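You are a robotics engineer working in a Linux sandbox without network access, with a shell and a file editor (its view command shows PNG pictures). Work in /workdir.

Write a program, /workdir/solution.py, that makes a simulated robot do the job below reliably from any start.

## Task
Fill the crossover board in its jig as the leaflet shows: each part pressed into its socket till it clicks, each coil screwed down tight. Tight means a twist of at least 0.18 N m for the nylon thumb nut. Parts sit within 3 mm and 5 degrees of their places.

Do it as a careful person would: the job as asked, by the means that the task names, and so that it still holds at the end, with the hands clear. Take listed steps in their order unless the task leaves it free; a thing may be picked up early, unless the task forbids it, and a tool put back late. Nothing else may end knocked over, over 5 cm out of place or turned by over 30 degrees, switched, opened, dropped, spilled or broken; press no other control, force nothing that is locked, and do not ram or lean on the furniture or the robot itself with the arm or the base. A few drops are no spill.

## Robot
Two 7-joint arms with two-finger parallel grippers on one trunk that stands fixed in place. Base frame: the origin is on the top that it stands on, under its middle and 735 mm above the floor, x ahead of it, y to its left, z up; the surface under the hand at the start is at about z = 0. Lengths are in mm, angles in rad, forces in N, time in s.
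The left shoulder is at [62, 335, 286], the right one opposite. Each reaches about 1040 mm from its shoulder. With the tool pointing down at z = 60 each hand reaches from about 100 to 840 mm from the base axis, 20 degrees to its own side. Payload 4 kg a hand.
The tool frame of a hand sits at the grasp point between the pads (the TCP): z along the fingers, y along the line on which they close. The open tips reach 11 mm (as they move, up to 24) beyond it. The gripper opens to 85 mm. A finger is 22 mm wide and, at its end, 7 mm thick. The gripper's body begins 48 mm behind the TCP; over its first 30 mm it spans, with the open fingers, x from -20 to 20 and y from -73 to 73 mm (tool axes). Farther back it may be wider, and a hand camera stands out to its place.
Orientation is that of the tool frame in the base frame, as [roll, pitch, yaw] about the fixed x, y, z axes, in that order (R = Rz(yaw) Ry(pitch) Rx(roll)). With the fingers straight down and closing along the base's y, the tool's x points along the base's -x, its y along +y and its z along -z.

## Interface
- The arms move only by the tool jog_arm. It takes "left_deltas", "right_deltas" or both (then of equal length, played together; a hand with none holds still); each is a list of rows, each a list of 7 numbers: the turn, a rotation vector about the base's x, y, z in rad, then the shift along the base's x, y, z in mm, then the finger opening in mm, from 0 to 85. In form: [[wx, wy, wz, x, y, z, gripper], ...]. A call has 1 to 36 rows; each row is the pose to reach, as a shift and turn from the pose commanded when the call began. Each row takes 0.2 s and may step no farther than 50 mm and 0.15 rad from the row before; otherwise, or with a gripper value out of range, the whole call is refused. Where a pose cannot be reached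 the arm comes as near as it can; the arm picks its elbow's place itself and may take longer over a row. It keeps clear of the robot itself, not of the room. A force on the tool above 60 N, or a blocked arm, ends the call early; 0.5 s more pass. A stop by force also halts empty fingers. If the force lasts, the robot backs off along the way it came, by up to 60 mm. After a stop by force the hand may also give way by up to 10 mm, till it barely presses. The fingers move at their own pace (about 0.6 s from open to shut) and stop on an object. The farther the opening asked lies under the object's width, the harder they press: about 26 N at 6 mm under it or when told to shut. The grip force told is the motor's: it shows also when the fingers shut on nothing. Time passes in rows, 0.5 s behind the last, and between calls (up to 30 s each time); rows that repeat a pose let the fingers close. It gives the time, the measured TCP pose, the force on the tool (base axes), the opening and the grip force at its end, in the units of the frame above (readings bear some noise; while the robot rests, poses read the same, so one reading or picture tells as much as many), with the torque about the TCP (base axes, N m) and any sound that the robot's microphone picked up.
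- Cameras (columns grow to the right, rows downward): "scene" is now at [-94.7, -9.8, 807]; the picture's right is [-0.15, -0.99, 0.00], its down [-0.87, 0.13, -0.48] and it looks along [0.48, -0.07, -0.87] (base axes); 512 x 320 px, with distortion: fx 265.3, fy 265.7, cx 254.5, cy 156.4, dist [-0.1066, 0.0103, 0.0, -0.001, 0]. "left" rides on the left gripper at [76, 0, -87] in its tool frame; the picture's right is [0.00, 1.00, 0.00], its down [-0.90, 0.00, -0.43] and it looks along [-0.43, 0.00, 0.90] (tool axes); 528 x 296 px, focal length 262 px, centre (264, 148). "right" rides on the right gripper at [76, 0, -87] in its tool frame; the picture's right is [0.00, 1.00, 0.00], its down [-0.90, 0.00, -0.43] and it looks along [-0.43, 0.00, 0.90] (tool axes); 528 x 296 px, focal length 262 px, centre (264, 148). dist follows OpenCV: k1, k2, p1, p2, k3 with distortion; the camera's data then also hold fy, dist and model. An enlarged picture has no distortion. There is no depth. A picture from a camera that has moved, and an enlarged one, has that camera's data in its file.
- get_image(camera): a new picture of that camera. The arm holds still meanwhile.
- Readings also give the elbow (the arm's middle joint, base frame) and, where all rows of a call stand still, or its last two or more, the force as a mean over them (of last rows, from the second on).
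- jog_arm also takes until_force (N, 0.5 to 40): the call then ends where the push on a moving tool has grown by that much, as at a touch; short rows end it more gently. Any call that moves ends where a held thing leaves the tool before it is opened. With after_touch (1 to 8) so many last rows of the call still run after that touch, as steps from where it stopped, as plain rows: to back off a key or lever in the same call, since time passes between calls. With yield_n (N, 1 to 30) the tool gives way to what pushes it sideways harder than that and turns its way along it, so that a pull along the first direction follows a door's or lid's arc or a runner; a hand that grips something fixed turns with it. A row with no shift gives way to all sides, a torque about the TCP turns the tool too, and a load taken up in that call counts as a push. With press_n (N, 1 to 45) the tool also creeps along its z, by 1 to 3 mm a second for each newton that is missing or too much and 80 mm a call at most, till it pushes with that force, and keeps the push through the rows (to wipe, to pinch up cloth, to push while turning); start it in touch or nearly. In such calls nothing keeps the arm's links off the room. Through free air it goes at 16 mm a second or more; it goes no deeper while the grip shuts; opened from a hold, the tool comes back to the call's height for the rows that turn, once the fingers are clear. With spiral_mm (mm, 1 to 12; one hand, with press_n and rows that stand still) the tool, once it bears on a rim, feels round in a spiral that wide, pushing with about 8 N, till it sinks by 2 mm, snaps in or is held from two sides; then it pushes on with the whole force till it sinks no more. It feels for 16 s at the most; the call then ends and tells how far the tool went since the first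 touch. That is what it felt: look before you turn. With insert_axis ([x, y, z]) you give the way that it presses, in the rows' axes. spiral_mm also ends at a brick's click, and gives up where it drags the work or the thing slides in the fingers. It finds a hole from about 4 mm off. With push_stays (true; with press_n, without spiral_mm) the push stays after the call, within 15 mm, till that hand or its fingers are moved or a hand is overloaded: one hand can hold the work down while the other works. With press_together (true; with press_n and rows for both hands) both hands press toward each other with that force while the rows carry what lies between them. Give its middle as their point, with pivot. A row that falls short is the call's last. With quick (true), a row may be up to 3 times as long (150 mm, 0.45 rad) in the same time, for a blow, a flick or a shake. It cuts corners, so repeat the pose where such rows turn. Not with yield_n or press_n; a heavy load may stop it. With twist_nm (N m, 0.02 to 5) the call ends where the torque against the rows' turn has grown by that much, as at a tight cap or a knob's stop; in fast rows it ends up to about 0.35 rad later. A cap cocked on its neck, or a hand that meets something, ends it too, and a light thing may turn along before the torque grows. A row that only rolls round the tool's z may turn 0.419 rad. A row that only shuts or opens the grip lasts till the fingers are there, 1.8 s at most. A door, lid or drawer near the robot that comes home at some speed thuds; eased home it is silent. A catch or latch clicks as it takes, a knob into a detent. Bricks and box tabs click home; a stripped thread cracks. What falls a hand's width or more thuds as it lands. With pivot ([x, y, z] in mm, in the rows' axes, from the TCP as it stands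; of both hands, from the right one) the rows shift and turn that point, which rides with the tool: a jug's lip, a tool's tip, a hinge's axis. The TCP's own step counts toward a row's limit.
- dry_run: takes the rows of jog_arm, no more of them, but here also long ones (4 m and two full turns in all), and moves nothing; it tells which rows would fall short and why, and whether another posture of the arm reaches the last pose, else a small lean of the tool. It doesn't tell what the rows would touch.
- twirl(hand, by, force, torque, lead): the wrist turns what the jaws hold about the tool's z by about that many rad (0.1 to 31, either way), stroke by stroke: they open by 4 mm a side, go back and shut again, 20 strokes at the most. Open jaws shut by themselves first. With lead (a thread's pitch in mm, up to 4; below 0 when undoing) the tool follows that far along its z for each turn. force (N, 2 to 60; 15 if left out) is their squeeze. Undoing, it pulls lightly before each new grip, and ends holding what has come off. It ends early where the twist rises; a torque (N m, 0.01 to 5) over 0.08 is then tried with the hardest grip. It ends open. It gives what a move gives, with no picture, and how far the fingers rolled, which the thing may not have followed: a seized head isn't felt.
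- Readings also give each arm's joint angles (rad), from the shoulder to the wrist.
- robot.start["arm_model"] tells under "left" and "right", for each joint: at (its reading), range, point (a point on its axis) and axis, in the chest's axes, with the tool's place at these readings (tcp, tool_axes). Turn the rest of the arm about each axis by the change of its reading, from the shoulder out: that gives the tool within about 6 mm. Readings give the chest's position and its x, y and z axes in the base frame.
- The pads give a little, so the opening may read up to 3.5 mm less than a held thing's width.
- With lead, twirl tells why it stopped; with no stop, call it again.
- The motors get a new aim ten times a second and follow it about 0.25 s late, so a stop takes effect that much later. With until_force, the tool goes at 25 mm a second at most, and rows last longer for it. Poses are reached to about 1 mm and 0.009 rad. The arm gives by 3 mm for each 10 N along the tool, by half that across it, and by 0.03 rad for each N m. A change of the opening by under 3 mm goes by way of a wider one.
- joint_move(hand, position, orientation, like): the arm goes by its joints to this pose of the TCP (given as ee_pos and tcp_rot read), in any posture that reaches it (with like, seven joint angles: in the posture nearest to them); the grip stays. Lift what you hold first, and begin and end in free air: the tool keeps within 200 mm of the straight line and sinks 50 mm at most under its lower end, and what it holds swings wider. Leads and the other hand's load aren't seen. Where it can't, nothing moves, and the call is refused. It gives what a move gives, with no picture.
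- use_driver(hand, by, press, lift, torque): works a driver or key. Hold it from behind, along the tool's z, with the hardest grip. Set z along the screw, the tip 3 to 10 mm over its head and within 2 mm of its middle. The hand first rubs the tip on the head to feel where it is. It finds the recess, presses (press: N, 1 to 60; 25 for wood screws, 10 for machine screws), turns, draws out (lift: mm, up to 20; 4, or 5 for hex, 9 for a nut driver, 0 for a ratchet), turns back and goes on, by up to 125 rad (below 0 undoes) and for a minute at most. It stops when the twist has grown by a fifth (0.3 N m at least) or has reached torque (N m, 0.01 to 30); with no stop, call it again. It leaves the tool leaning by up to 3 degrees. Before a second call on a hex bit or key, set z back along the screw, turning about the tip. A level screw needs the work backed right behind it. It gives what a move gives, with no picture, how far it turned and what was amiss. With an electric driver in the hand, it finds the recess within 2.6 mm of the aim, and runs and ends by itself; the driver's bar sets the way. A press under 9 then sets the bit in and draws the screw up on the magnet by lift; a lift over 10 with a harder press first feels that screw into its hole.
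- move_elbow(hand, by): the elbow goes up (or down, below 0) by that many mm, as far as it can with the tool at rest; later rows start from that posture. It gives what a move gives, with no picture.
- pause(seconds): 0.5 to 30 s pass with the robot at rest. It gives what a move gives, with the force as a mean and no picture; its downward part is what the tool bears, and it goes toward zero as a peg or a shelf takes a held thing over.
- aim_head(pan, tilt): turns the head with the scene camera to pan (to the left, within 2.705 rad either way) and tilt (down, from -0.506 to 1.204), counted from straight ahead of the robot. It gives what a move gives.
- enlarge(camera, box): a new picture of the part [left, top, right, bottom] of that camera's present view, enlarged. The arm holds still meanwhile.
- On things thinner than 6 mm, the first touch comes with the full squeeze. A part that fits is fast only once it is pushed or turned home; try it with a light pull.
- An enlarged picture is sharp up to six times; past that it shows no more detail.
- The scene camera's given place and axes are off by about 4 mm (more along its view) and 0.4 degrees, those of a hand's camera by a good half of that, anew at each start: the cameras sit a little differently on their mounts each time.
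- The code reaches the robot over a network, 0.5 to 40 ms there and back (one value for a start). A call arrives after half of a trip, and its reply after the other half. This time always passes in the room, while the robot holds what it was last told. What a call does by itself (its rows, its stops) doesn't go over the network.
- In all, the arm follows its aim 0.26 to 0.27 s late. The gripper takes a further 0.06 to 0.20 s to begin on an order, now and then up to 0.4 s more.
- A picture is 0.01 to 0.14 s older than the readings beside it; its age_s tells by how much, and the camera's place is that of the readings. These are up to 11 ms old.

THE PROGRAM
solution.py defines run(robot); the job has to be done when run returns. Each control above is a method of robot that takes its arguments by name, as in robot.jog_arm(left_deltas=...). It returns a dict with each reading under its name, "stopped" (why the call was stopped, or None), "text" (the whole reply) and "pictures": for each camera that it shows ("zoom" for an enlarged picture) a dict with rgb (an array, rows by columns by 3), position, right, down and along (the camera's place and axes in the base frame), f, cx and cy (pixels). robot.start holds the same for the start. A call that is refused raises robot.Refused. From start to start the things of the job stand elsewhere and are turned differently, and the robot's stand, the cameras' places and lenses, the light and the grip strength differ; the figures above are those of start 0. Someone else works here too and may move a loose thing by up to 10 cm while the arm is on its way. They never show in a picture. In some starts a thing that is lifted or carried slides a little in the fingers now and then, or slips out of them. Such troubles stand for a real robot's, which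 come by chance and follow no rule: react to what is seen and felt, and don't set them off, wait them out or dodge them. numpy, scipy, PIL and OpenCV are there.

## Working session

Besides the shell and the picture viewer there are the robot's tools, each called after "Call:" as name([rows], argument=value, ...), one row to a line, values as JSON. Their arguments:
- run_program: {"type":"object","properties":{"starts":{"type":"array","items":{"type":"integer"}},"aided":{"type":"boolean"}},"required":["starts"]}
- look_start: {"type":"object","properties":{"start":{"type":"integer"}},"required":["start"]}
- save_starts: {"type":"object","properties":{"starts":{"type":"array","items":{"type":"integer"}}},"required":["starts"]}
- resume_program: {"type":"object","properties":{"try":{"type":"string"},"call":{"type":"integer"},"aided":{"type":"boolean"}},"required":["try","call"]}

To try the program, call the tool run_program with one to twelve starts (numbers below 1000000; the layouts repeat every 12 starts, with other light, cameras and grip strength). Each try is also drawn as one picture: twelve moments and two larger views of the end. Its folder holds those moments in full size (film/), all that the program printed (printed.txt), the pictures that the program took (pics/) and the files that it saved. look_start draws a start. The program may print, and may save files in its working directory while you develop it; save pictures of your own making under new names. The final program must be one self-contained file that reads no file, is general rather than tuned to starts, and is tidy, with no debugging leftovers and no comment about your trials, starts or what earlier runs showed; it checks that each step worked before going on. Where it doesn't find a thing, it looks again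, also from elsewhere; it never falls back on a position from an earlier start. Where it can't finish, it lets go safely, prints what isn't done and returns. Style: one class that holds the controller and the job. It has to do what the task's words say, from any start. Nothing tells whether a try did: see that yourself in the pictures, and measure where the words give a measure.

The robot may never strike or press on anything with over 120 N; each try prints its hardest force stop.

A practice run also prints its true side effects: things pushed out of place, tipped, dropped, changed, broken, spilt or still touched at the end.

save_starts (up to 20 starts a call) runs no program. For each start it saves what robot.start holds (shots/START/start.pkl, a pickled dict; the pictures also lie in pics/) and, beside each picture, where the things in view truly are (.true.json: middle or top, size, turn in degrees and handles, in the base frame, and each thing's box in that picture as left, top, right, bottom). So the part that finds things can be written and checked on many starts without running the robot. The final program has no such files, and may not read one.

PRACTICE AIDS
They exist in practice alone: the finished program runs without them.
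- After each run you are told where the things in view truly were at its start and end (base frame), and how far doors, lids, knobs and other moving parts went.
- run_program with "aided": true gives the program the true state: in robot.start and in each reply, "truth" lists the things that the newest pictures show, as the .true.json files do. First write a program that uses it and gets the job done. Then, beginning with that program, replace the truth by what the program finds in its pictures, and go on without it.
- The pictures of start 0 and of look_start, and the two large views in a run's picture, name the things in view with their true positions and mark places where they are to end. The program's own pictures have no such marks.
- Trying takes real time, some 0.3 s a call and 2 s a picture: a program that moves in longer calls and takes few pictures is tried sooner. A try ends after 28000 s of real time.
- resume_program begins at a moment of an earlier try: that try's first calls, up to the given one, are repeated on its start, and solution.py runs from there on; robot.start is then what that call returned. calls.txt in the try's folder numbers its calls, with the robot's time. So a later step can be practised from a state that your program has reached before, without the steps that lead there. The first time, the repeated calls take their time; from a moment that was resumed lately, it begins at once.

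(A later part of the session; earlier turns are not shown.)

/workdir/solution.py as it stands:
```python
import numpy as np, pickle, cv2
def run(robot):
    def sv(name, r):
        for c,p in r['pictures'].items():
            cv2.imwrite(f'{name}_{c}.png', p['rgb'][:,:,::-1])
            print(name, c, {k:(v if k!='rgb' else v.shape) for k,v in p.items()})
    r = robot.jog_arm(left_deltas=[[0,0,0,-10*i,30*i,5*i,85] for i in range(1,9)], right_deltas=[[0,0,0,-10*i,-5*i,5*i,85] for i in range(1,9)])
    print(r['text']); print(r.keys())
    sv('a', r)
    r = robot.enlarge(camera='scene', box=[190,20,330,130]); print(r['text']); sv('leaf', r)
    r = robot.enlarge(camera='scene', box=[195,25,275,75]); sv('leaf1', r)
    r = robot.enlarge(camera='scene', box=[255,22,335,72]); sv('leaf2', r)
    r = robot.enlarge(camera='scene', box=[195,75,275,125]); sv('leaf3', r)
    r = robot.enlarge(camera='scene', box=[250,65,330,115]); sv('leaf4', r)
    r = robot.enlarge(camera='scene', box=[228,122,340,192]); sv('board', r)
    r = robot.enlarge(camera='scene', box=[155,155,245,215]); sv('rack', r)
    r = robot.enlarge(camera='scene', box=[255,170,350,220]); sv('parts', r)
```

View /workdir/my/leaf.png

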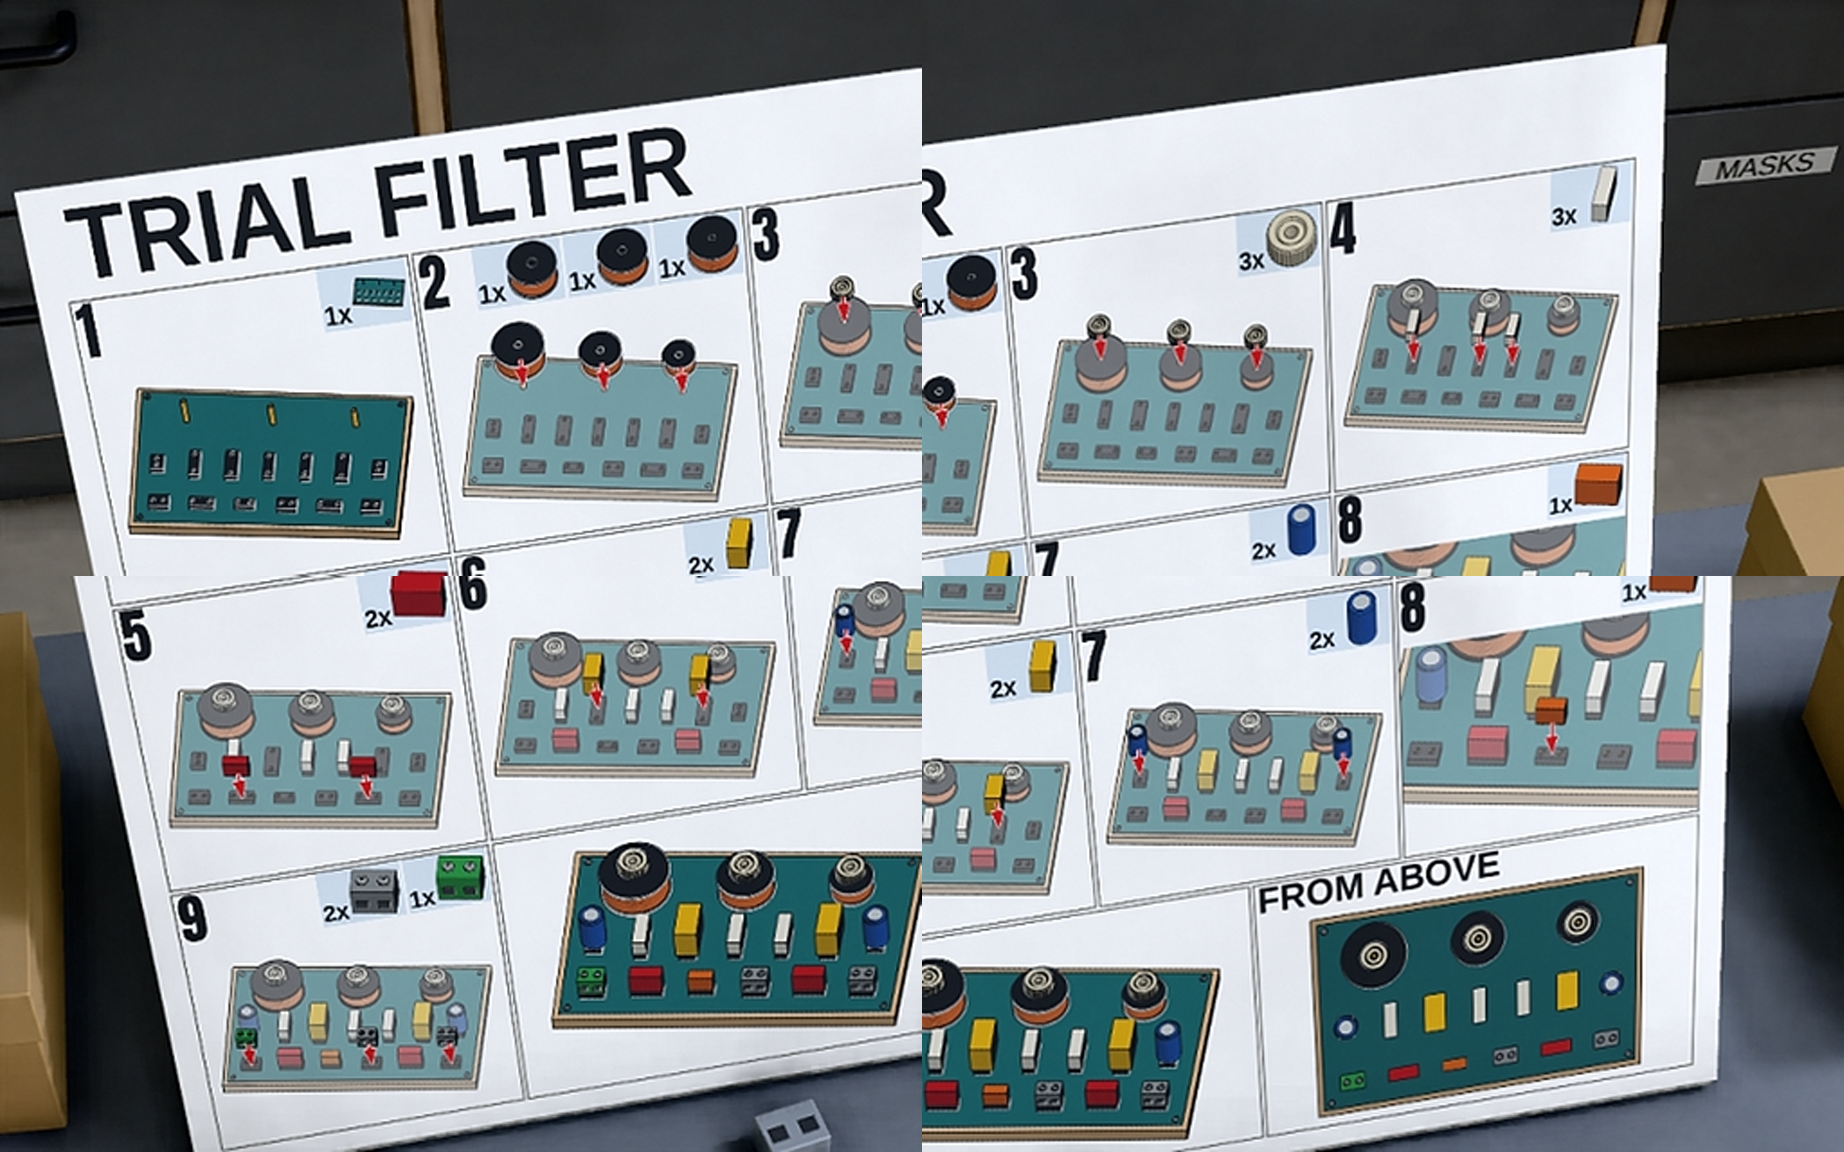

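View /workdir/my/brd.png

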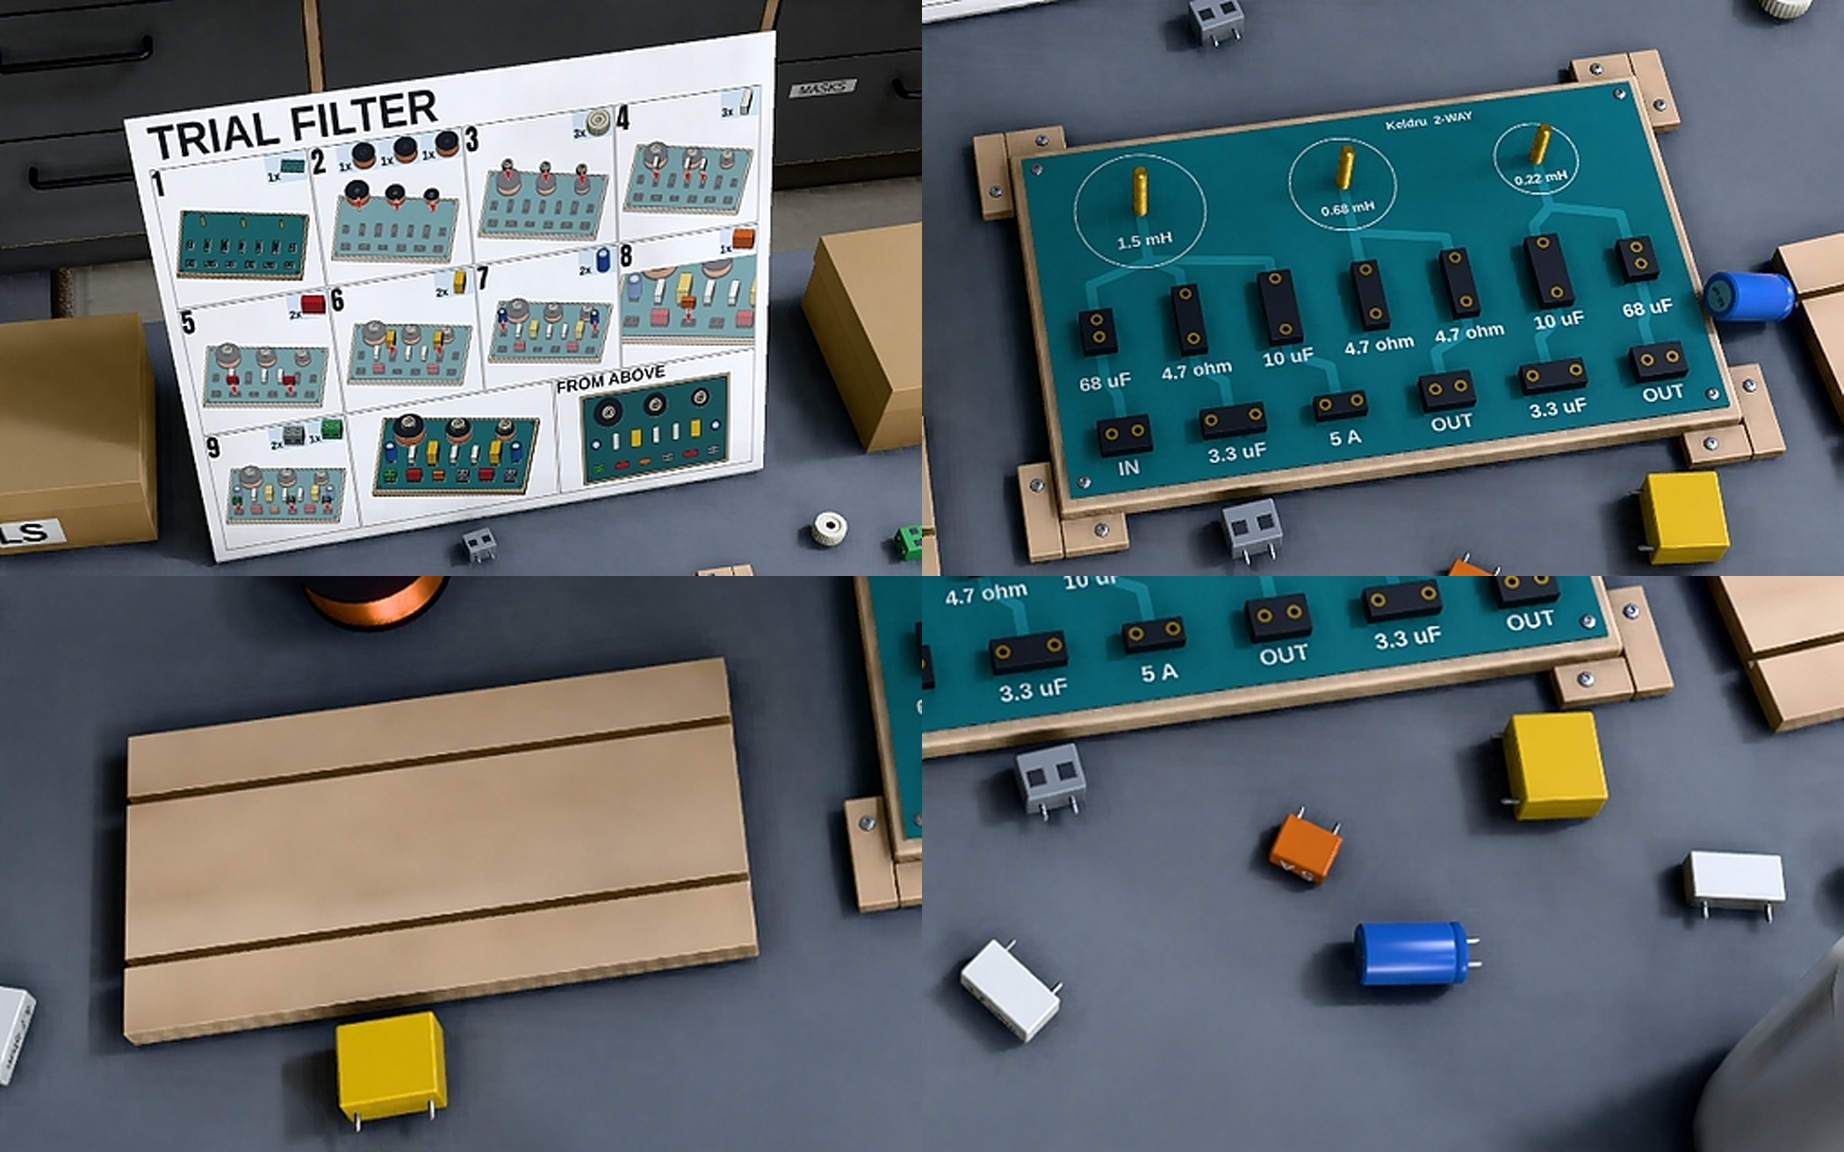

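```bash
cd /workdir
cat > dev.py <<'EOF'
import numpy as np, pickle, cv2, time
from scipy.spatial.transform import Rotation as Rot
def rz(a): return Rot.from_rotvec([0,0,a]).as_matrix()
def rx(a): return Rot.from_rotvec([a,0,0]).as_matrix()
def ry(a): return Rot.from_rotvec([0,a,0]).as_matrix()
DOWN=np.diag([-1.,1,-1])
D=np.pi/180
class Dev:
    def __init__(s, robot):
        s.r=robot; s.last=robot.start; s.grip={h:min(85,robot.start[h+'_opening']) for h in('left','right')}; s.log=[]
    def pose(s,h):
        return np.array(s.last[h+'_ee_pos'],float), Rot.from_euler('xyz',s.last[h+'_tcp_rot']).as_matrix()
    def call(s,name,**k):
        t=time.time(); r=getattr(s.r,name)(**k)
        if 'left_ee_pos' in r: s.last=r
        if r.get('stopped'): print('STOPPED',name,r['stopped'])
        return r
    def rows(s,h,p,R,g,step=40,ast=0.14,n=None):
        p0,R0=s.pose(h); w=Rot.from_matrix(R@R0.T).as_rotvec(); d=np.array(p,float)-p0
        n=n or max(1,int(np.ceil(max(np.linalg.norm(d)/step,np.linalg.norm(w)/ast))))
        return [[*map(float,w*i/n),*map(float,d*i/n),float(g)] for i in range(1,n+1)]
    def move(s,h,p,R=None,g=None,step=40,hold=0,**k):
        if R is None: R=s.pose(h)[1]
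        if g is not None: s.grip[h]=g
        rows=s.rows(h,p,R,s.grip[h],step); rows+=[rows[-1]]*hold
        return s.call('jog_arm',**{h+'_deltas':rows},**k)
    def setgrip(s,h,g):
        s.grip[h]=g
        return s.call('jog_arm',**{h+'_deltas':[[0,0,0,0,0,0,g]]})
    def keep(s,name,r):
        p=list(r['pictures'].values())[0]
        s.log.append(dict(name=name,pic=p,state={k:v for k,v in s.last.items() if k not in('pictures','text')},truth=r.get('truth')))
        pickle.dump(s.log,open('log.pkl','wb'))
        return p
    def shot(s,name,cam): return s.keep(name,s.call('get_image',camera=cam))
    def zoom(s,name,cam,box): return s.keep(name,s.call('enlarge',camera=cam,box=[int(b) for b in box]))
    def campose(s,h):
        p,R=s.pose(h); return p+R@[76,0,-87], R@np.array([[0,1,0],[-.9018,0,-.4321],[-.4321,0,.9018]]).T
    def zoomat(s,name,h,P,w):
        c,R=s.campose(h); q=R.T@(np.array(P)-c); u=264+262*q[0]/q[2]; v=148+262*q[1]/q[2]
        hh=w*296/528
        u=np.clip(u,w/2,528-w/2); v=np.clip(v,hh/2,296-hh/2)
        return s.zoom(name,h,[u-w/2,v-hh/2,u+w/2,v+hh/2])
    def lookpose(s,P,R,dist,off=0):
        d=R@ry(off)@np.array([-.4321,0,.9018]); return np.array(P)-d*dist-R@[76,0,-87]
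    def show(s,h,tag=''):
        l=s.last; print(tag,'t',l['time'],'p',l[h+'_ee_pos'],'rot',l[h+'_tcp_rot'],'F',l[h+'_contact_force'],'T',l[h+'_ft_torque'],'op',l[h+'_opening'],'gf',l[h+'_gripper_force'],'q',l[h+'_joint angles'], [x for x in l['text'].split('\n') if not x.startswith(('left','right','time','chest','head'))])
EOF
cat > e1.py <<'EOF'
def run(robot):
    d=Dev(robot); T=time.time()
    d.move('left',[400,300,300],DOWN)
    B=np.array([330,-150,20])
    k=0
    for yaw,tilt,dist in [(0,25,300),(0,0,260),(-60,25,280),(-120,15,260),(-180,15,280),(-90,0,200),(0,25,200)]:
        R=rz(yaw*D)@ry(tilt*D)@DOWN
        p=d.lookpose(B,R,dist,-8*D*0)
        d.move('right',p,R); d.show('right',f'v{k} {p.round(1)}')
        d.shot(f'b{k}','right'); d.zoomat(f'bz{k}','right',B,300); k+=1
    print('real',time.time()-T)
    R=ry(10*D)@DOWN
    for n,P in dict(fuse=[190,-187,5],blue=[144,-213,10],yel=[202,-271,9],grey=[221,-105,7],res=[155,-81,6]).items():
        for yaw in (0,-90):
            R=rz(yaw*D)@ry(10*D)@DOWN
            d.move('right',d.lookpose(P,R,190),R); d.show('right',n)
            d.zoomat(n+str(yaw),'right',P,110)
    print('real',time.time()-T)
EOF
cat dev.py e1.py > solution.py
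```

```text
(no output)
```

Call:
run_program(starts=[0])

```text
start 0: the program ran to its end; ended at 25 s after 42 calls; force stops 0; side effects: none; picture: runs/004_start0/film.png
truly, at the start (base frame, mm): large copper coil middle [388.0, 143.0, 12.0], turned 136.0 degrees; medium copper coil middle [460.0, 303.0, 10.0], turned 170.0 degrees; small copper coil middle [428.0, 71.0, 9.0], turned 0.0 degrees; blue capacitor middle [144.0, -213.0, 10.0], turned -98.0 degrees; ceramic resistor middle [225.0, 277.0, 6.0], turned 73.0 degrees; yellow capacitor middle [202.0, -271.0, 9.0], turned 84.0 degrees; ceramic resistor middle [155.0, -81.0, 6.0], turned -53.0 degrees; ceramic resistor middle [151.0, -323.0, 6.0], turned 168.0 degrees; yellow capacitor middle [189.0, 143.0, 9.0], turned 177.0 degrees; blue capacitor middle [291.0, -328.0, 15.0], turned -87.0 degrees; green terminal block middle [424.0, -450.0, 7.0], turned 1.0 degrees; red capacitor middle [387.0, 299.0, 6.0], turned -113.0 degrees; plug-in fuse middle [190.0, -187.0, 5.0], turned 54.0 degrees; grey terminal block middle [468.0, -132.0, 7.0], turned -78.0 degrees; red capacitor middle [456.0, 193.0, 6.0], turned 89.0 degrees; grey terminal block middle [221.0, -105.0, 7.0], turned 95.0 degrees
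truly, at the end (base frame, mm): large copper coil middle [388.0, 143.0, 12.0], turned 136.0 degrees; medium copper coil middle [460.0, 303.0, 10.0], turned 170.0 degrees; small copper coil middle [428.0, 71.0, 9.0], turned 0.0 degrees; blue capacitor middle [144.0, -213.0, 10.0], turned -98.0 degrees; ceramic resistor middle [225.0, 277.0, 6.0], turned 73.0 degrees; yellow capacitor middle [202.0, -271.0, 9.0], turned 84.0 degrees; ceramic resistor middle [155.0, -81.0, 6.0], turned -53.0 degrees; yellow capacitor middle [189.0, 143.0, 9.0], turned 177.0 degrees; blue capacitor middle [291.0, -328.0, 15.0], turned -87.0 degrees; green terminal block middle [424.0, -450.0, 7.0], turned 1.0 degrees; red capacitor middle [387.0, 299.0, 6.0], turned -113.0 degrees; plug-in fuse middle [190.0, -187.0, 5.0], turned 54.0 degrees; grey terminal block middle [468.0, -132.0, 7.0], turned -78.0 degrees; red capacitor middle [456.0, 193.0, 6.0], turned 89.0 degrees; grey terminal block middle [221.0, -105.0, 7.0], turned 95.0 degrees; nylon thumb nut middle [404.0, -621.0, 7.0], turned -114.0 degrees
 F [-0.9, 0.5, -0.5] T [0.0, 0.02, 0.03] op 85.1 gf 0.1 q [1.028, 1.127, 1.876, 2.059, -1.002, 2.047, -3.06] []
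v4 [ 330.6 -150.   191.5] t 9.7 p [344.7, -176.5, 187.2] rot [-3.14, -0.44, 2.093] F [-0.8, -0.1, -0.2] T [0.02, 0.0, -0.01] op 85.1 gf 0.0 q [1.028, 1.127, 1.878, 2.063, -1.004, 2.047, -3.065] []
v5 [ 330.  -139.6  113.4] t 10.5 p [343.5, -177.2, 185.5] rot [-3.141, -0.428, 2.084] F [-0.1, -0.8, 0.4] T [-0.02, 0.01, 0.01] op 85.1 gf 0.1 q [1.033, 1.14, 1.897, 2.077, -1.005, 2.049, -3.061] []
v6 [ 360. -150.  109.] t 12.7 p [360.1, -149.7, 109.3] rot [3.138, -0.438, -3.14] F [-0.3, 0.7, 0.6] T [-0.01, 0.03, 0.01] op 85.1 gf 0.1 q [1.14, 1.161, 1.477, 1.778, -0.944, 1.77, -2.55] []
real 22.05152988433838
fuse t 14.3 p [197.8, -186.9, 91.0] rot [3.14, -0.167, 3.137] F [0.6, 0.0, -0.1] T [-0.01, -0.01, -0.04] op 85.1 gf 0.1 q [1.628, 1.049, 1.801, 2.503, -0.948, 1.398, -2.311] []
fuse t 15.6 p [198.0, -189.3, 89.7] rot [-3.138, -0.175, 2.864] F [0.5, 0.2, 0.2] T [0.01, 0.02, -0.03] op 85.1 gf 0.1 q [1.525, 1.232, 1.967, 2.529, -0.935, 1.63, -2.363] []
blue t 16.4 p [196.6, -189.1, 89.6] rot [-3.14, -0.175, 2.866] F [0.1, 0.1, -0.7] T [0.04, 0.01, 0.0] op 85.1 gf 0.0 q [1.52, 1.253, 1.984, 2.531, -0.93, 1.655, -2.346] []
blue t 17.1 p [196.8, -188.9, 89.7] rot [-3.14, -0.175, 2.866] F [-0.1, 0.0, 0.0] T [0.03, -0.01, 0.03] op 85.1 gf 0.1 q [1.515, 1.265, 1.997, 2.531, -0.927, 1.672, -2.335] []
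yel t 17.9 p [197.3, -192.3, 90.2] rot [-3.137, -0.18, 2.874] F [-0.3, -0.2, -0.8] T [-0.02, 0.02, 0.03] op 85.1 gf 0.1 q [1.468, 1.347, 2.063, 2.527, -0.895, 1.766, -2.25] []
yel t 18.7 p [197.3, -192.2, 90.2] rot [-3.136, -0.18, 2.866] F [0.9, 0.1, -0.2] T [-0.01, -0.02, -0.02] op 85.1 gf 0.2 q [1.457, 1.368, 2.084, 2.529, -0.888, 1.792, -2.239] []
grey t 19.9 p [229.0, -105.2, 92.3] rot [-3.137, -0.174, -3.142] F [-0.2, 0.4, -0.2] T [0.03, -0.04, -0.03] op 85.1 gf 0.1 q [1.688, 1.312, 1.859, 2.262, -1.082, 1.759, -2.506] []
grey t 21.9 p [225.8, -111.1, 90.7] rot [3.135, -0.169, 2.276] F [0.4, -0.2, -0.4] T [-0.03, 0.02, 0.0] op 85.1 gf 0.1 q [1.56, 1.511, 2.124, 2.414, -1.093, 2.051, -3.058] []
res t 23.4 p [190.3, -93.8, 90.2] rot [3.14, -0.178, 2.77] F [0.4, 0.1, -0.2] T [0.0, 0.0, -0.03] op 85.1 gf 0.1 q [1.772, 1.34, 1.937, 2.372, -1.098, 1.82, -2.847] []
res t 25.2 p [179.0, -95.4, 90.6] rot [3.136, -0.176, 2.382] F [-0.1, -0.6, -0.1] T [0.04, -0.04, -0.01] op 85.1 gf 0.1 q [1.721, 1.508, 2.152, 2.459, -1.052, 2.047, -3.061] []
real 44.576977252960205
```

```bash
cd /workdir; head -12 runs/004_start0/printed.txt; cat > sheet.py <<'EOF'
import sys,pickle,cv2,numpy as np,glob
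def sheet(run,names=None,cols=3,scale=1.0,out='/workdir/my/sheet.png'):
    L=pickle.load(open(glob.glob(f'/workdir/runs/{run}*/log.pkl')[0],'rb'))
    ims=[]
    for e in L:
        if names and not any(e['name'].startswith(n) for n in names): continue
        im=cv2.resize(e['pic']['rgb'][:,:,::-1],(int(528*scale),int(296*scale)),interpolation=cv2.INTER_CUBIC if scale>1 else cv2.INTER_AREA).copy()
        cv2.putText(im,e['name'],(3,14),0,.5,(0,255,255),1); ims.append(im)
    while len(ims)%cols: ims.append(ims[0]*0)
    cv2.imwrite(out,np.vstack([np.hstack(ims[i:i+cols]) for i in range(0,len(ims),cols)]))
if __name__=='__main__':
    sheet(sys.argv[1],sys.argv[4:] or None,int(sys.argv[2]),float(sys.argv[3]))
EOF
python3 sheet.py 004 3 1 b0 b1 bz0 bz1 bz6 fuse0 grey0 res0 yel0
```

```text
v0 [ 359. -150.  209.] t 4.4 p [358.5, -149.0, 209.6] rot [3.14, -0.436, 3.141] F [0.6, 1.5, -0.1] T [0.04, 0.01, -0.02] op 85.1 gf 0.1 q [1.068, 0.707, 1.131, 1.662, -0.586, 1.648, -2.936] []
v1 [ 293.7 -150.   167.5] t 5.8 p [293.6, -150.3, 167.8] rot [3.138, 0.002, 3.14] F [-1.0, -0.5, -0.1] T [-0.01, -0.01, 0.0] op 85.1 gf 0.0 q [1.756, 0.712, 1.723, 2.218, -0.777, 1.183, -2.775] []
v2 [ 344.6 -175.3  189. ] t 8.2 p [345.4, -176.6, 187.1] rot [-3.138, -0.442, 2.101] F [0.8, 0.0, -0.6] T [-0.03, -0.01, 0.01] op 85.1 gf 0.2 q [1.025, 1.127, 1.874, 2.058, -1.004, 2.049, -3.06] []
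v3 [ 328.5 -152.7  171.9] t 8.9 p [344.7, -176.5, 187.1] rot [-3.138, -0.44, 2.101] F [-0.9, 0.5, -0.5] T [0.0, 0.02, 0.03] op 85.1 gf 0.1 q [1.028, 1.127, 1.876, 2.059, -1.002, 2.047, -3.06] []
v4 [ 330.6 -150.   191.5] t 9.7 p [344.7, -176.5, 187.2] rot [-3.14, -0.44, 2.093] F [-0.8, -0.1, -0.2] T [0.02, 0.0, -0.01] op 85.1 gf 0.0 q [1.028, 1.127, 1.878, 2.063, -1.004, 2.047, -3.065] []
v5 [ 330.  -139.6  113.4] t 10.5 p [343.5, -177.2, 185.5] rot [-3.141, -0.428, 2.084] F [-0.1, -0.8, 0.4] T [-0.02, 0.01, 0.01] op 85.1 gf 0.1 q [1.033, 1.14, 1.897, 2.077, -1.005, 2.049, -3.061] []
v6 [ 360. -150.  109.] t 12.7 p [360.1, -149.7, 109.3] rot [3.138, -0.438, -3.14] F [-0.3, 0.7, 0.6] T [-0.01, 0.03, 0.01] op 85.1 gf 0.1 q [1.14, 1.161, 1.477, 1.778, -0.944, 1.77, -2.55] []
real 22.05152988433838
fuse t 14.3 p [197.8, -186.9, 91.0] rot [3.14, -0.167, 3.137] F [0.6, 0.0, -0.1] T [-0.01, -0.01, -0.04] op 85.1 gf 0.1 q [1.628, 1.049, 1.801, 2.503, -0.948, 1.398, -2.311] []
fuse t 15.6 p [198.0, -189.3, 89.7] rot [-3.138, -0.175, 2.864] F [0.5, 0.2, 0.2] T [0.01, 0.02, -0.03] op 85.1 gf 0.1 q [1.525, 1.232, 1.967, 2.529, -0.935, 1.63, -2.363] []
blue t 16.4 p [196.6, -189.1, 89.6] rot [-3.14, -0.175, 2.866] F [0.1, 0.1, -0.7] T [0.04, 0.01, 0.0] op 85.1 gf 0.0 q [1.52, 1.253, 1.984, 2.531, -0.93, 1.655, -2.346] []
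blue t 17.1 p [196.8, -188.9, 89.7] rot [-3.14, -0.175, 2.866] F [-0.1, 0.0, 0.0] T [0.03, -0.01, 0.03] op 85.1 gf 0.1 q [1.515, 1.265, 1.997, 2.531, -0.927, 1.672, -2.335] []
```

View /workdir/my/sheet.png

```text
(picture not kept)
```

```bash
cd /workdir; python3 - <<'EOF'
import pickle,numpy as np
np.set_printoptions(precision=2,suppress=True,linewidth=200)
from scipy.spatial.transform import Rotation as Rot
for s in (0,1,5):
  d=pickle.load(open(f'shots/{s}/start.pkl','rb'))
  for h in ('left','right'):
    m=d['arm_model'][h]; P=np.array(m['point']); A=np.array(m['axis']); q=np.array(m['at']); t=np.array(m['tcp']); R=np.array(m['tool_axes']).T
    # undo all joints -> zero config
    for i in range(6,-1,-1):
        pass
    P=P.copy();A=A.copy()
    for i in range(7):
        r=Rot.from_rotvec(A[i]/np.linalg.norm(A[i])*-q[i]).as_matrix()
        P[i+1:]=(P[i+1:]-P[i])@r.T+P[i]; A[i+1:]=A[i+1:]@r.T; t=r@(t-P[i])+P[i]; R=r@R
    print(s,h,d['chest position']); print(P.T); print(A.T); print(t,R.round(3).tolist())
EOF
python3 -c "import torch" ; python3 -c "import sklearn"; python3 -c "import numba"; python3 -c "import mujoco"; python3 -c "import matplotlib; print('mpl')"; which gcc
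```

```text
0 left [0.1, -0.1, 285.8]
[[  60.     60.05   60.     59.97   59.99   59.9    59.89]
 [ 330.    335.35  341.7   335.42  328.96  328.89  328.66]
 [-128.3     0.    210.36  420.73  629.15  735.1   902.6 ]]
[[ 0. -0. -0.  0. -0. -0.  0.]
 [ 0.  1. -0.  1. -0.  1. -0.]
 [-1.  0.  1.  0.  1.  0.  1.]]
[  59.88  328.64 1044.6 ] [[-1.0, 0.0, 0.0], [-0.0, -1.0, -0.0], [0.0, -0.0, 1.0]]
0 right [0.1, -0.1, 285.8]
[[  60.     59.98   59.99   60.     60.03   60.06   60.16]
 [-330.   -335.31 -341.71 -335.34 -328.95 -328.8  -328.62]
 [-128.3     0.    210.44  420.85  629.24  735.31  902.71]]
[[ 0.  0.  0.  0.  0.  0. -0.]
 [ 0.  1. -0.  1. -0.  1. -0.]
 [ 1.  0. -1. -0. -1. -0. -1.]]
[  60.18 -328.61 1044.81] [[-1.0, -0.0, 0.0], [0.0, -1.0, 0.0], [0.0, 0.0, 1.0]]
1 left [0.1, 0.0, 285.8]
[[  60.     60.     60.02   60.07   60.01   60.01   60.04]
 [ 330.    335.37  341.76  335.34  328.99  328.79  328.6 ]
 [-128.3    -0.    210.45  420.76  629.19  735.04  902.54]]
[[ 0. -0.  0. -0.  0. -0.  0.]
 [ 0.  1.  0.  1.  0.  1.  0.]
 [-1.  0.  1. -0.  1. -0.  1.]]
[  60.09  328.62 1044.54] [[-1.0, 0.0, 0.0], [-0.0, -1.0, 0.0], [0.0, 0.0, 1.0]]
1 right [0.1, 0.0, 285.8]
[[  60.     59.98   59.97   59.97   59.94   60.     60.08]
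 [-330.   -335.4  -341.73 -335.36 -329.01 -328.83 -328.63]
 [-128.3     0.    210.44  420.79  629.21  735.18  902.58]]
[[ 0. -0.  0. -0. -0. -0. -0.]
 [ 0.  1. -0.  1.  0.  1.  0.]
 [ 1.  0. -1. -0. -1.  0. -1.]]
[  60.17 -328.64 1044.68] [[-1.0, 0.0, 0.0], [-0.0, -1.0, -0.0], [0.0, -0.0, 1.0]]
5 left [-0.1, 0.0, 285.9]
[[  60.     60.02   59.96   59.96   59.97   60.08   60.14]
 [ 330.    335.37  341.78  335.4   329.04  328.85  328.71]
 [-128.3     0.    210.42  420.77  629.22  735.2   902.6 ]]
[[ 0.  0.  0.  0.  0.  0.  0.]
 [ 0.  1. -0.  1.  0.  1.  0.]
 [-1.  0.  1.  0.  1. -0.  1.]]
[  60.13  328.81 1044.7 ] [[-1.0, -0.0, 0.0], [0.0, -1.0, 0.0], [0.0, 0.0, 1.0]]
5 right [-0.1, 0.0, 285.9]
[[  60.     60.02   59.99   59.92   59.88   59.89   59.88]
 [-330.   -335.41 -341.79 -335.35 -329.   -328.87 -328.75]
 [-128.3     0.    210.39  420.81  629.25  735.19  902.69]]
[[ 0.  0.  0.  0.  0.  0.  0.]
 [ 0.  1. -0.  1. -0.  1. -0.]
 [ 1.  0. -1.  0. -1.  0. -1.]]
[  59.92 -328.75 1044.69] [[-1.0, -0.0, -0.0], [0.0, -1.0, 0.0], [-0.0, 0.0, 1.0]]Traceback (most recent call last):
  File "<string>", line 1, in <module>
    import torch
ModuleNotFoundError: No module named 'torch'
Traceback (most recent call last):
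  File "<string>", line 1, in <module>
    import sklearn
ModuleNotFoundError: No module named 'sklearn'
Traceback (most recent call last):
  File "<string>", line 1, in <module>
    import numba
ModuleNotFoundError: No module named 'numba'
Traceback (most recent call last):
  File "<string>", line 1, in <module>
    import matplotlib; print('mpl')
    ^^^^^^^^^^^^^^^^^
ModuleNotFoundError: No module named 'matplotlib'
which: no gcc in (/usr/local/sbin:/usr/local/bin:/usr/sbin:/usr/bin:/sbin:/bin)
```

```bash
cd /workdir; cat > kin.py <<'EOF'
def turn(axis, angle):
    """Rotation matrices about a coordinate axis (0, 1, 2) for an array of angles."""
    angle = np.asarray(angle, float)
    c, s = np.cos(angle), np.sin(angle)
    i, j = (axis + 1) % 3, (axis + 2) % 3
    R = np.zeros(angle.shape + (3, 3))
    R[..., axis, axis] = 1
    R[..., i, i], R[..., j, j], R[..., j, i], R[..., i, j] = c, c, s, -s
    return R

def unit(v):
    v = np.asarray(v, float)
    return v / np.maximum(np.linalg.norm(v, axis=-1, keepdims=True), 1e-9)

def wrap(a):
    return (a + np.pi) % (2 * np.pi) - np.pi

class Arm:
    """Kinematics of one seven-joint arm."""

    def __init__(self, model, chest):
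        P, A = np.array(model["point"]), unit(model["axis"])
        P = np.vstack([P, model["tcp"]]) + chest
        R = np.array(model["tool_axes"]).T
        for i, angle in enumerate(model["at"]):
            back = Rotation.from_rotvec(-angle * A[i]).as_matrix()
            P[i + 1:] = (P[i + 1:] - P[i]) @ back.T + P[i]
            A[i + 1:] = A[i + 1:] @ back.T
            R = back @ R
        self.axes = np.abs(A).argmax(1)
        self.sign = np.sign(A[np.arange(7), self.axes])
        self.base, self.links, self.tool = P[0], np.diff(P, axis=0), np.round(R)
        self.low, self.high = np.array(model["range"]).T
        self.shoulder = np.array([P[0, 0], P[0, 1], P[1, 2]])
        self.upper, self.fore, self.hand = np.diff(P[[1, 3, 5, 7], 2])

    def forward(self, q):
        """The joints' places with the TCP's (.., 8, 3) and the tool's axes."""
        q = np.asarray(q, float)
        R, places = np.eye(3), [np.broadcast_to(self.base, q.shape[:-1] + (3,))]
        for i in range(7):
            R = R @ turn(self.axes[i], self.sign[i] * q[..., i])
            places.append(places[-1] + R @ self.links[i])
        return np.stack(places, -2), R @ self.tool

    def inverse(self, p, R, swivel, shoulder_side=1, wrist_side=1):
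        """Joint angles for tool poses and elbow swivels (broadcast), and their margin to the limits."""
        wrist = p - self.hand * R[..., 2]
        aim = wrist - self.shoulder + np.zeros(np.shape(swivel) + (3,))
        for _ in range(3):
            d = np.linalg.norm(aim, axis=-1)
            a, b, n = self.upper, self.fore, unit(aim)
            bend = np.arccos(np.clip((d * d - a * a - b * b) / (2 * a * b), -1, 1))
            up = unit([0, 0, 1] - n * n[..., 2:])
            out = up * np.cos(swivel)[..., None] + np.cross(n, up) * np.sin(swivel)[..., None]
            lift = np.arctan2(b * np.sin(bend), a + b * np.cos(bend))[..., None]
            z = n * np.cos(lift) + out * np.sin(lift)
            y = np.cross(out, n)
            U = np.stack([np.cross(y, z), y, z], -1)
            W = np.swapaxes(U @ turn(1, bend), -1, -2) @ R @ self.tool.T
            q = np.concatenate([self.zyz(U, shoulder_side), bend[..., None], self.zyz(W, wrist_side)], -1) * self.sign
            miss = wrist - self.forward(q)[0][..., 5, :]
            aim = aim + miss
        margin = np.minimum(q - self.low, self.high - q).min(-1)
        return q, np.where(np.linalg.norm(miss, axis=-1) < 4, margin, -1.0)

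    @staticmethod
    def zyz(R, side):
        return np.stack([np.arctan2(side * R[..., 1, 2], side * R[..., 0, 2]),
                         side * np.arccos(np.clip(R[..., 2, 2], -1, 1)),
                         np.arctan2(side * R[..., 2, 1], -side * R[..., 2, 0])], -1)
EOF
cat > t.py <<'EOF'
import pickle,numpy as np,time
from scipy.spatial.transform import Rotation
np.set_printoptions(precision=2,suppress=True,linewidth=200)
exec(open('kin.py').read())
d=pickle.load(open('shots/0/start.pkl','rb'))
for h in ('left','right'):
    a=Arm(d['arm_model'][h],d['chest position'])
    P,R=a.forward(d[h+'_joint angles']); print(P[-1],d[h+'_ee_pos'],R.round(3).tolist())
    t=time.time(); q,m=a.inverse(P[-1],R,np.radians(np.arange(-60,61,15.))); print(time.time()-t)
    print(np.c_[q,m]); print(d[h+'_joint angles']); print(np.abs(a.forward(q)[0][:,-1]-P[-1]).max())
L=pickle.load(open('runs/004_start0/log.pkl','rb'))
for e in L[::2]:
    s=e['state']; P,R=a.forward(s['right_joint angles']); print(P[-1]-s['right_ee_pos'],P[3],s['right_elbow'])
EOF
python3 t.py
```

```text
[541.25  46.39 292.62] [541.5, 46.9, 292.5] [[-1.0, 0.001, 0.0], [0.001, 1.0, -0.0], [-0.0, -0.0, -1.0]]
0.0010776519775390625
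[[ 0.07  0.91 -1.31  1.01  0.88  1.73  2.1   0.32]
 [ 0.12  0.81 -1.03  1.01  0.67  1.63  2.21  0.42]
 [ 0.21  0.72 -0.73  1.01  0.45  1.55  2.33  0.49]
 [ 0.35  0.65 -0.38  1.02  0.23  1.5   2.47  0.54]
 [ 0.53  0.62  0.    1.03 -0.    1.49  2.61  0.44]
 [ 0.72  0.63  0.39  1.04 -0.23  1.51  2.76  0.29]
 [ 0.88  0.68  0.75  1.05 -0.45  1.56  2.9   0.15]
 [ 0.99  0.77  1.07  1.06 -0.66  1.64  3.03  0.03]
 [ 1.05  0.87  1.35  1.06 -0.86  1.74  3.13 -0.08]]
[0.353, 0.653, -0.379, 1.021, 0.227, 1.504, 2.468]
0.21362005347555169
[ 484.82 -423.23  240.09] [485.3, -423.0, 240.3] [[-1.0, 0.001, -0.002], [0.001, 1.0, 0.001], [0.002, 0.001, -1.0]]
0.0006897449493408203
[[ 0.63  0.81  1.59  1.66 -0.81  1.52 -2.12  0.52]
 [ 0.59  0.65  1.36  1.66 -0.65  1.37 -2.28  0.67]
 [ 0.48  0.51  1.06  1.66 -0.46  1.25 -2.47  0.59]
 [ 0.21  0.39  0.61  1.65 -0.24  1.17 -2.69  0.37]
 [-0.22  0.36 -0.    1.63 -0.    1.15 -2.92  0.13]
 [-0.62  0.42 -0.57  1.62  0.24  1.17  3.13 -0.07]
 [-0.85  0.55 -0.98  1.61  0.47  1.24  2.92  0.14]
 [-0.95  0.7  -1.28  1.61  0.68  1.36  2.73  0.33]
 [-0.98  0.86 -1.51  1.61  0.85  1.5   2.57  0.49]]
[0.349, 0.436, 0.826, 1.655, -0.339, 1.203, -2.588]
0.20591730824605747
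[-0.12 -0.01 -0.01] [201.83 -91.08 602.03] [202.9, -90.9, 601.2]
[ 0.15 -0.4   0.13] [ 21.06 -52.84 600.29] [22.7, -54.2, 598.1]
[-0.05  0.23  0.38] [270.39 -10.09 461.01] [272.0, -10.5, 462.1]
[ 0.03 -0.03  0.31] [269.43  -9.47 461.01] [267.0, -9.1, 462.7]
[0.02 0.14 0.1 ] [269.44  -9.48 461.02] [270.6, -11.4, 461.1]
[-0.19 -0.4  -0.24] [269.08  -6.58 456.06] [267.5, -4.1, 456.0]
[ 0.43 -0.18 -0.23] [232.45  18.27 447.66] [231.7, 18.8, 449.8]
[ 0.01 -0.13 -0.19] [ 52.21  37.97 490.19] [50.1, 37.1, 490.1]
[ 0.27 -0.06  0.03] [ 94.75  70.24 411.76] [97.6, 67.9, 413.4]
[ 0.1  -0.35  0.05] [116.98  77.8  373.73] [117.6, 77.7, 375.9]
[-0.02  0.3  -0.18] [ 25.78  77.06 387.6 ] [22.9, 76.7, 388.5]
[ 0.48 -0.28  0.21] [ -8.33  75.44 376.28] [-8.3, 77.9, 373.9]
```

```bash
cd /workdir; cat >> dev.py <<'EOF'
Rotation=Rot
np.set_printoptions(precision=2,suppress=True,linewidth=200)
def frame(z,x):
    z=unit(z); x=unit(np.array(x,float)-z*np.dot(z,x)); return np.stack([x,np.cross(z,x),z],1)
def jm(d,h,p,R,sw=None,tag=''):
    if not hasattr(d,'arms'): d.arms={k:Arm(d.r.start['arm_model'][k],d.r.start['chest position']) for k in('left','right')}
    a=d.arms[h]; S=np.radians(np.arange(-100,101,10.)) if sw is None else np.radians([float(sw)])
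    q,m=a.inverse(np.array(p,float),R,S); i=np.argmax(np.minimum(m,.45)-.1*np.abs(S))
    t0=d.last['time']; t=time.time()
    try: r=d.call('joint_move',hand=h,position=[float(x) for x in p],orientation=Rot.from_matrix(R).as_euler('xyz').tolist(),like=q[i].tolist())
    except d.r.Refused as e: print('REFUSED',tag,e,q[i],m[i]); return False
    pp,RR=d.pose(h)
    print(tag,'jm dt',round(r['time']-t0,1),'real',round(time.time()-t,1),'sw',round(S[i]/D),'m',m[i].round(2),'err',pp-p,Rot.from_matrix(RR@R.T).as_rotvec()*1000,'q',q[i],'dq',np.array(r[h+'_joint angles'])-q[i],[x for x in r['text'].split('\n') if not x.startswith(('left','right','time','chest','head'))])
    return True
def scenezoom(d,name,P,w):
    c=d.scene; q=np.array([c['right'],c['down'],c['along']])@(np.array(P)-c['position']); x=q[:2]/q[2]; r2=x@x
    x=x*(1+c['dist'][0]*r2+c['dist'][1]*r2*r2); u=c['cx']+c['f']*x[0]; v=c['cy']+c['fy']*x[1]; hh=w*320/512
    u=np.clip(u,w/2,512-w/2); v=np.clip(v,hh/2,320-hh/2)
    return d.zoom(name,'scene',[u-w/2,v-hh/2,u+w/2,v+hh/2])
EOF
cat > e2.py <<'EOF'
def run(robot):
    d=Dev(robot); T=time.time()
    jm(d,'left',[400,335,300],rz(np.pi)@DOWN,tag='park')
    d.call('aim_head',pan=0,tilt=0.9); d.scene=d.shot('sc','scene')
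    c=d.scene; P=c['position']+c['along']*640
    print(P)
    # gripper seen along tool x, then along tool y
    R=frame(-c['right'],-c['along'])
    jm(d,'right',P,R,tag='side')
    for g in (85,40,15):
        d.setgrip('right',g); d.show('right'); scenezoom(d,f'gx{g}',P-R[:,2]*50,110)
    R=frame(-c['right'],-c['down'])
    jm(d,'right',P,R,tag='side2')
    scenezoom(d,'gy',P-R[:,2]*70,130)
    scenezoom(d,'gy2',P-R[:,2]*170,260)
    R=frame(-c['right'],c['along'])
    jm(d,'right',P,R,tag='side3')
    d.setgrip('right',0); scenezoom(d,'gx0',P-R[:,2]*50,110)
    d.setgrip('right',85)
    jm(d,'right',[400,-335,300],rz(np.pi)@DOWN,tag='park')
    # trunk
    R=frame([-1,-0.3,-0.1],[0,0,1]); jm(d,'left',[300,100,250],R,tag='trunk'); d.shot('trunk1','left')
    R=frame([-0.1,-1,-0.1],[0,0,1]); jm(d,'left',[120,220,330],R,tag='trunk2'); d.shot('trunk2','left')
    jm(d,'left',[400,335,300],rz(np.pi)@DOWN,tag='park')
    d.call('aim_head',pan=0,tilt=1.2); d.scene=d.shot('sc2','scene'); scenezoom(d,'pole',[30,0,100],160)
    # elbow behaviour in jog
    jm(d,'right',[330,-150,150],rz(np.pi)@DOWN,tag='board')
    for k in range(3):
        d.move('right',[330,-150,100+50*(k%2)],rz(np.pi)@DOWN); d.show('right')
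    jm(d,'right',[330,-150,150],rz(np.pi/2)@DOWN,tag='board')
    for k in range(3):
        d.move('right',[330,-150,100+50*(k%2)],rz(np.pi/2)@DOWN); d.show('right')
    # fingertip reach
    jm(d,'right',[330,-600,150],rz(np.pi)@DOWN,tag='table')
    for g in (0,15,30,45,60,85):
        d.move('right',[330,-610,34],rz(np.pi)@DOWN,g=g,hold=3); d.show('right','above')
        d.move('right',[330,-610,4],step=1.0,until_force=3); d.show('right',f'touch{g}')
    d.move('right',[330,-610,100])
    for rows in ([[0,0,0,-250,280,0,85]],[[0,0,0,-300,600,0,85]]):
        print(robot.dry_run(right_deltas=rows))
    print('real',time.time()-T)
EOF
cat dev.py kin.py e2.py > solution.py
```

```text
(no output)
```

Call:
run_program(starts=[0])

```text
start 0: the program ran to its end; ended at 112 s after 50 calls; force stops 0; side effects: none; picture: runs/005_start0/film.png
truly, at the start (base frame, mm): large copper coil middle [388.0, 143.0, 12.0], turned 136.0 degrees; medium copper coil middle [460.0, 303.0, 10.0], turned 170.0 degrees; small copper coil middle [428.0, 71.0, 9.0], turned 0.0 degrees; blue capacitor middle [144.0, -213.0, 10.0], turned -98.0 degrees; ceramic resistor middle [225.0, 277.0, 6.0], turned 73.0 degrees; yellow capacitor middle [202.0, -271.0, 9.0], turned 84.0 degrees; ceramic resistor middle [155.0, -81.0, 6.0], turned -53.0 degrees; ceramic resistor middle [151.0, -323.0, 6.0], turned 168.0 degrees; yellow capacitor middle [189.0, 143.0, 9.0], turned 177.0 degrees; blue capacitor middle [291.0, -328.0, 15.0], turned -87.0 degrees; green terminal block middle [424.0, -450.0, 7.0], turned 1.0 degrees; red capacitor middle [387.0, 299.0, 6.0], turned -113.0 degrees; plug-in fuse middle [190.0, -187.0, 5.0], turned 54.0 degrees; grey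 terminal block middle [468.0, -132.0, 7.0], turned -78.0 degrees; red capacitor middle [456.0, 193.0, 6.0], turned 89.0 degrees; grey terminal block middle [221.0, -105.0, 7.0], turned 95.0 degrees
truly, at the end (base frame, mm): large copper coil middle [388.0, 143.0, 12.0], turned 136.0 degrees; medium copper coil middle [460.0, 303.0, 10.0], turned 170.0 degrees; small copper coil middle [428.0, 71.0, 9.0], turned 0.0 degrees; blue capacitor middle [144.0, -213.0, 10.0], turned -98.0 degrees; ceramic resistor middle [225.0, 277.0, 6.0], turned 73.0 degrees; yellow capacitor middle [202.0, -271.0, 9.0], turned 84.0 degrees; ceramic resistor middle [155.0, -81.0, 6.0], turned -53.0 degrees; ceramic resistor middle [151.0, -323.0, 6.0], turned 168.0 degrees; yellow capacitor middle [189.0, 143.0, 9.0], turned 177.0 degrees; blue capacitor middle [291.0, -328.0, 15.0], turned -87.0 degrees; green terminal block middle [424.0, -450.0, 7.0], turned 1.0 degrees; red capacitor middle [387.0, 299.0, 6.0], turned -113.0 degrees; plug-in fuse middle [190.0, -187.0, 5.0], turned 54.0 degrees; grey terminal block middle [468.0, -132.0, 7.0], turned -78.0 degrees; red capacitor middle [456.0, 193.0, 6.0], turned 89.0 degrees; grey terminal block middle [221.0, -105.0, 7.0], turned 95.0 degrees
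89] ["stopped in row 14 (right hand): the force on the tool changed by as much as was asked; the commanded pose now lies on the row's line, as far along as the tool got"]
above t 99.7 p [330.6, -609.9, 34.0] rot [3.141, 0.0, 0.001] F [-0.4, 0.4, -0.5] T [0.01, 0.02, -0.01] op 59.9 gf 0.0 q [-0.817, 0.635, -0.016, 2.046, 0.021, 0.463, 0.787] []
STOPPED jog_arm stopped in row 18 (right hand): the force on the tool changed by as much as was asked; the commanded pose now lies on the row's line, as far along as the tool got
touch60 t 103.9 p [330.1, -610.0, 18.9] rot [3.141, 0.0, 0.001] F [-0.1, 0.1, 0.4] T [0.04, -0.01, -0.01] op 59.9 gf 0.2 q [-0.817, 0.67, -0.014, 2.053, 0.023, 0.419, 0.785] ["stopped in row 18 (right hand): the force on the tool changed by as much as was asked; the commanded pose now lies on the row's line, as far along as the tool got"]
above t 105.2 p [329.7, -609.6, 33.8] rot [3.141, 0.0, 0.001] F [0.4, 0.2, 0.9] T [0.02, 0.02, -0.01] op 84.8 gf 0.0 q [-0.819, 0.634, -0.016, 2.049, 0.023, 0.459, 0.787] []
STOPPED jog_arm stopped in row 27 (right hand): the force on the tool changed by as much as was asked; the commanded pose now lies on the row's line, as far along as the tool got
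touch85 t 111.0 p [329.2, -610.3, 10.8] rot [3.141, 0.0, 0.0] F [-0.2, -0.5, -0.2] T [0.05, 0.02, 0.0] op 85.2 gf 0.3 q [-0.819, 0.689, -0.014, 2.056, 0.024, 0.396, 0.785] ["stopped in row 27 (right hand): the force on the tool changed by as much as was asked; the commanded pose now lies on the row's line, as far along as the tool got"]
{'stopped': None, 'text': 'right hand would fall short: row 1 (row 1: joint 4 at its end (1 is at the shoulder); short by 194.0 mm and 0.0 rad; no clear posture reaches the last pose from here)', 'right hand would fall short': 'row 1 (row 1: joint 4 at its end (1 is at the shoulder); short by 194.0 mm and 0.0 rad; no clear posture reaches the last pose from here)', 'pictures': {}}
{'stopped': None, 'text': 'right hand would fall short: row 1 (row 1: joint 4 at its end (1 is at the shoulder); short by 473.0 mm and 0.0 rad; no clear posture reaches the last pose from here; it does with the tool turned by [0.0, 0.262, 0.0] rad about the base axes)', 'right hand would fall short': 'row 1 (row 1: joint 4 at its end (1 is at the shoulder); short by 473.0 mm and 0.0 rad; no clear posture reaches the last pose from here; it does with the tool turned by [0.0, 0.262, 0.0] rad about the base axes)', 'pictures': {}}
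real 138.93360352516174
```

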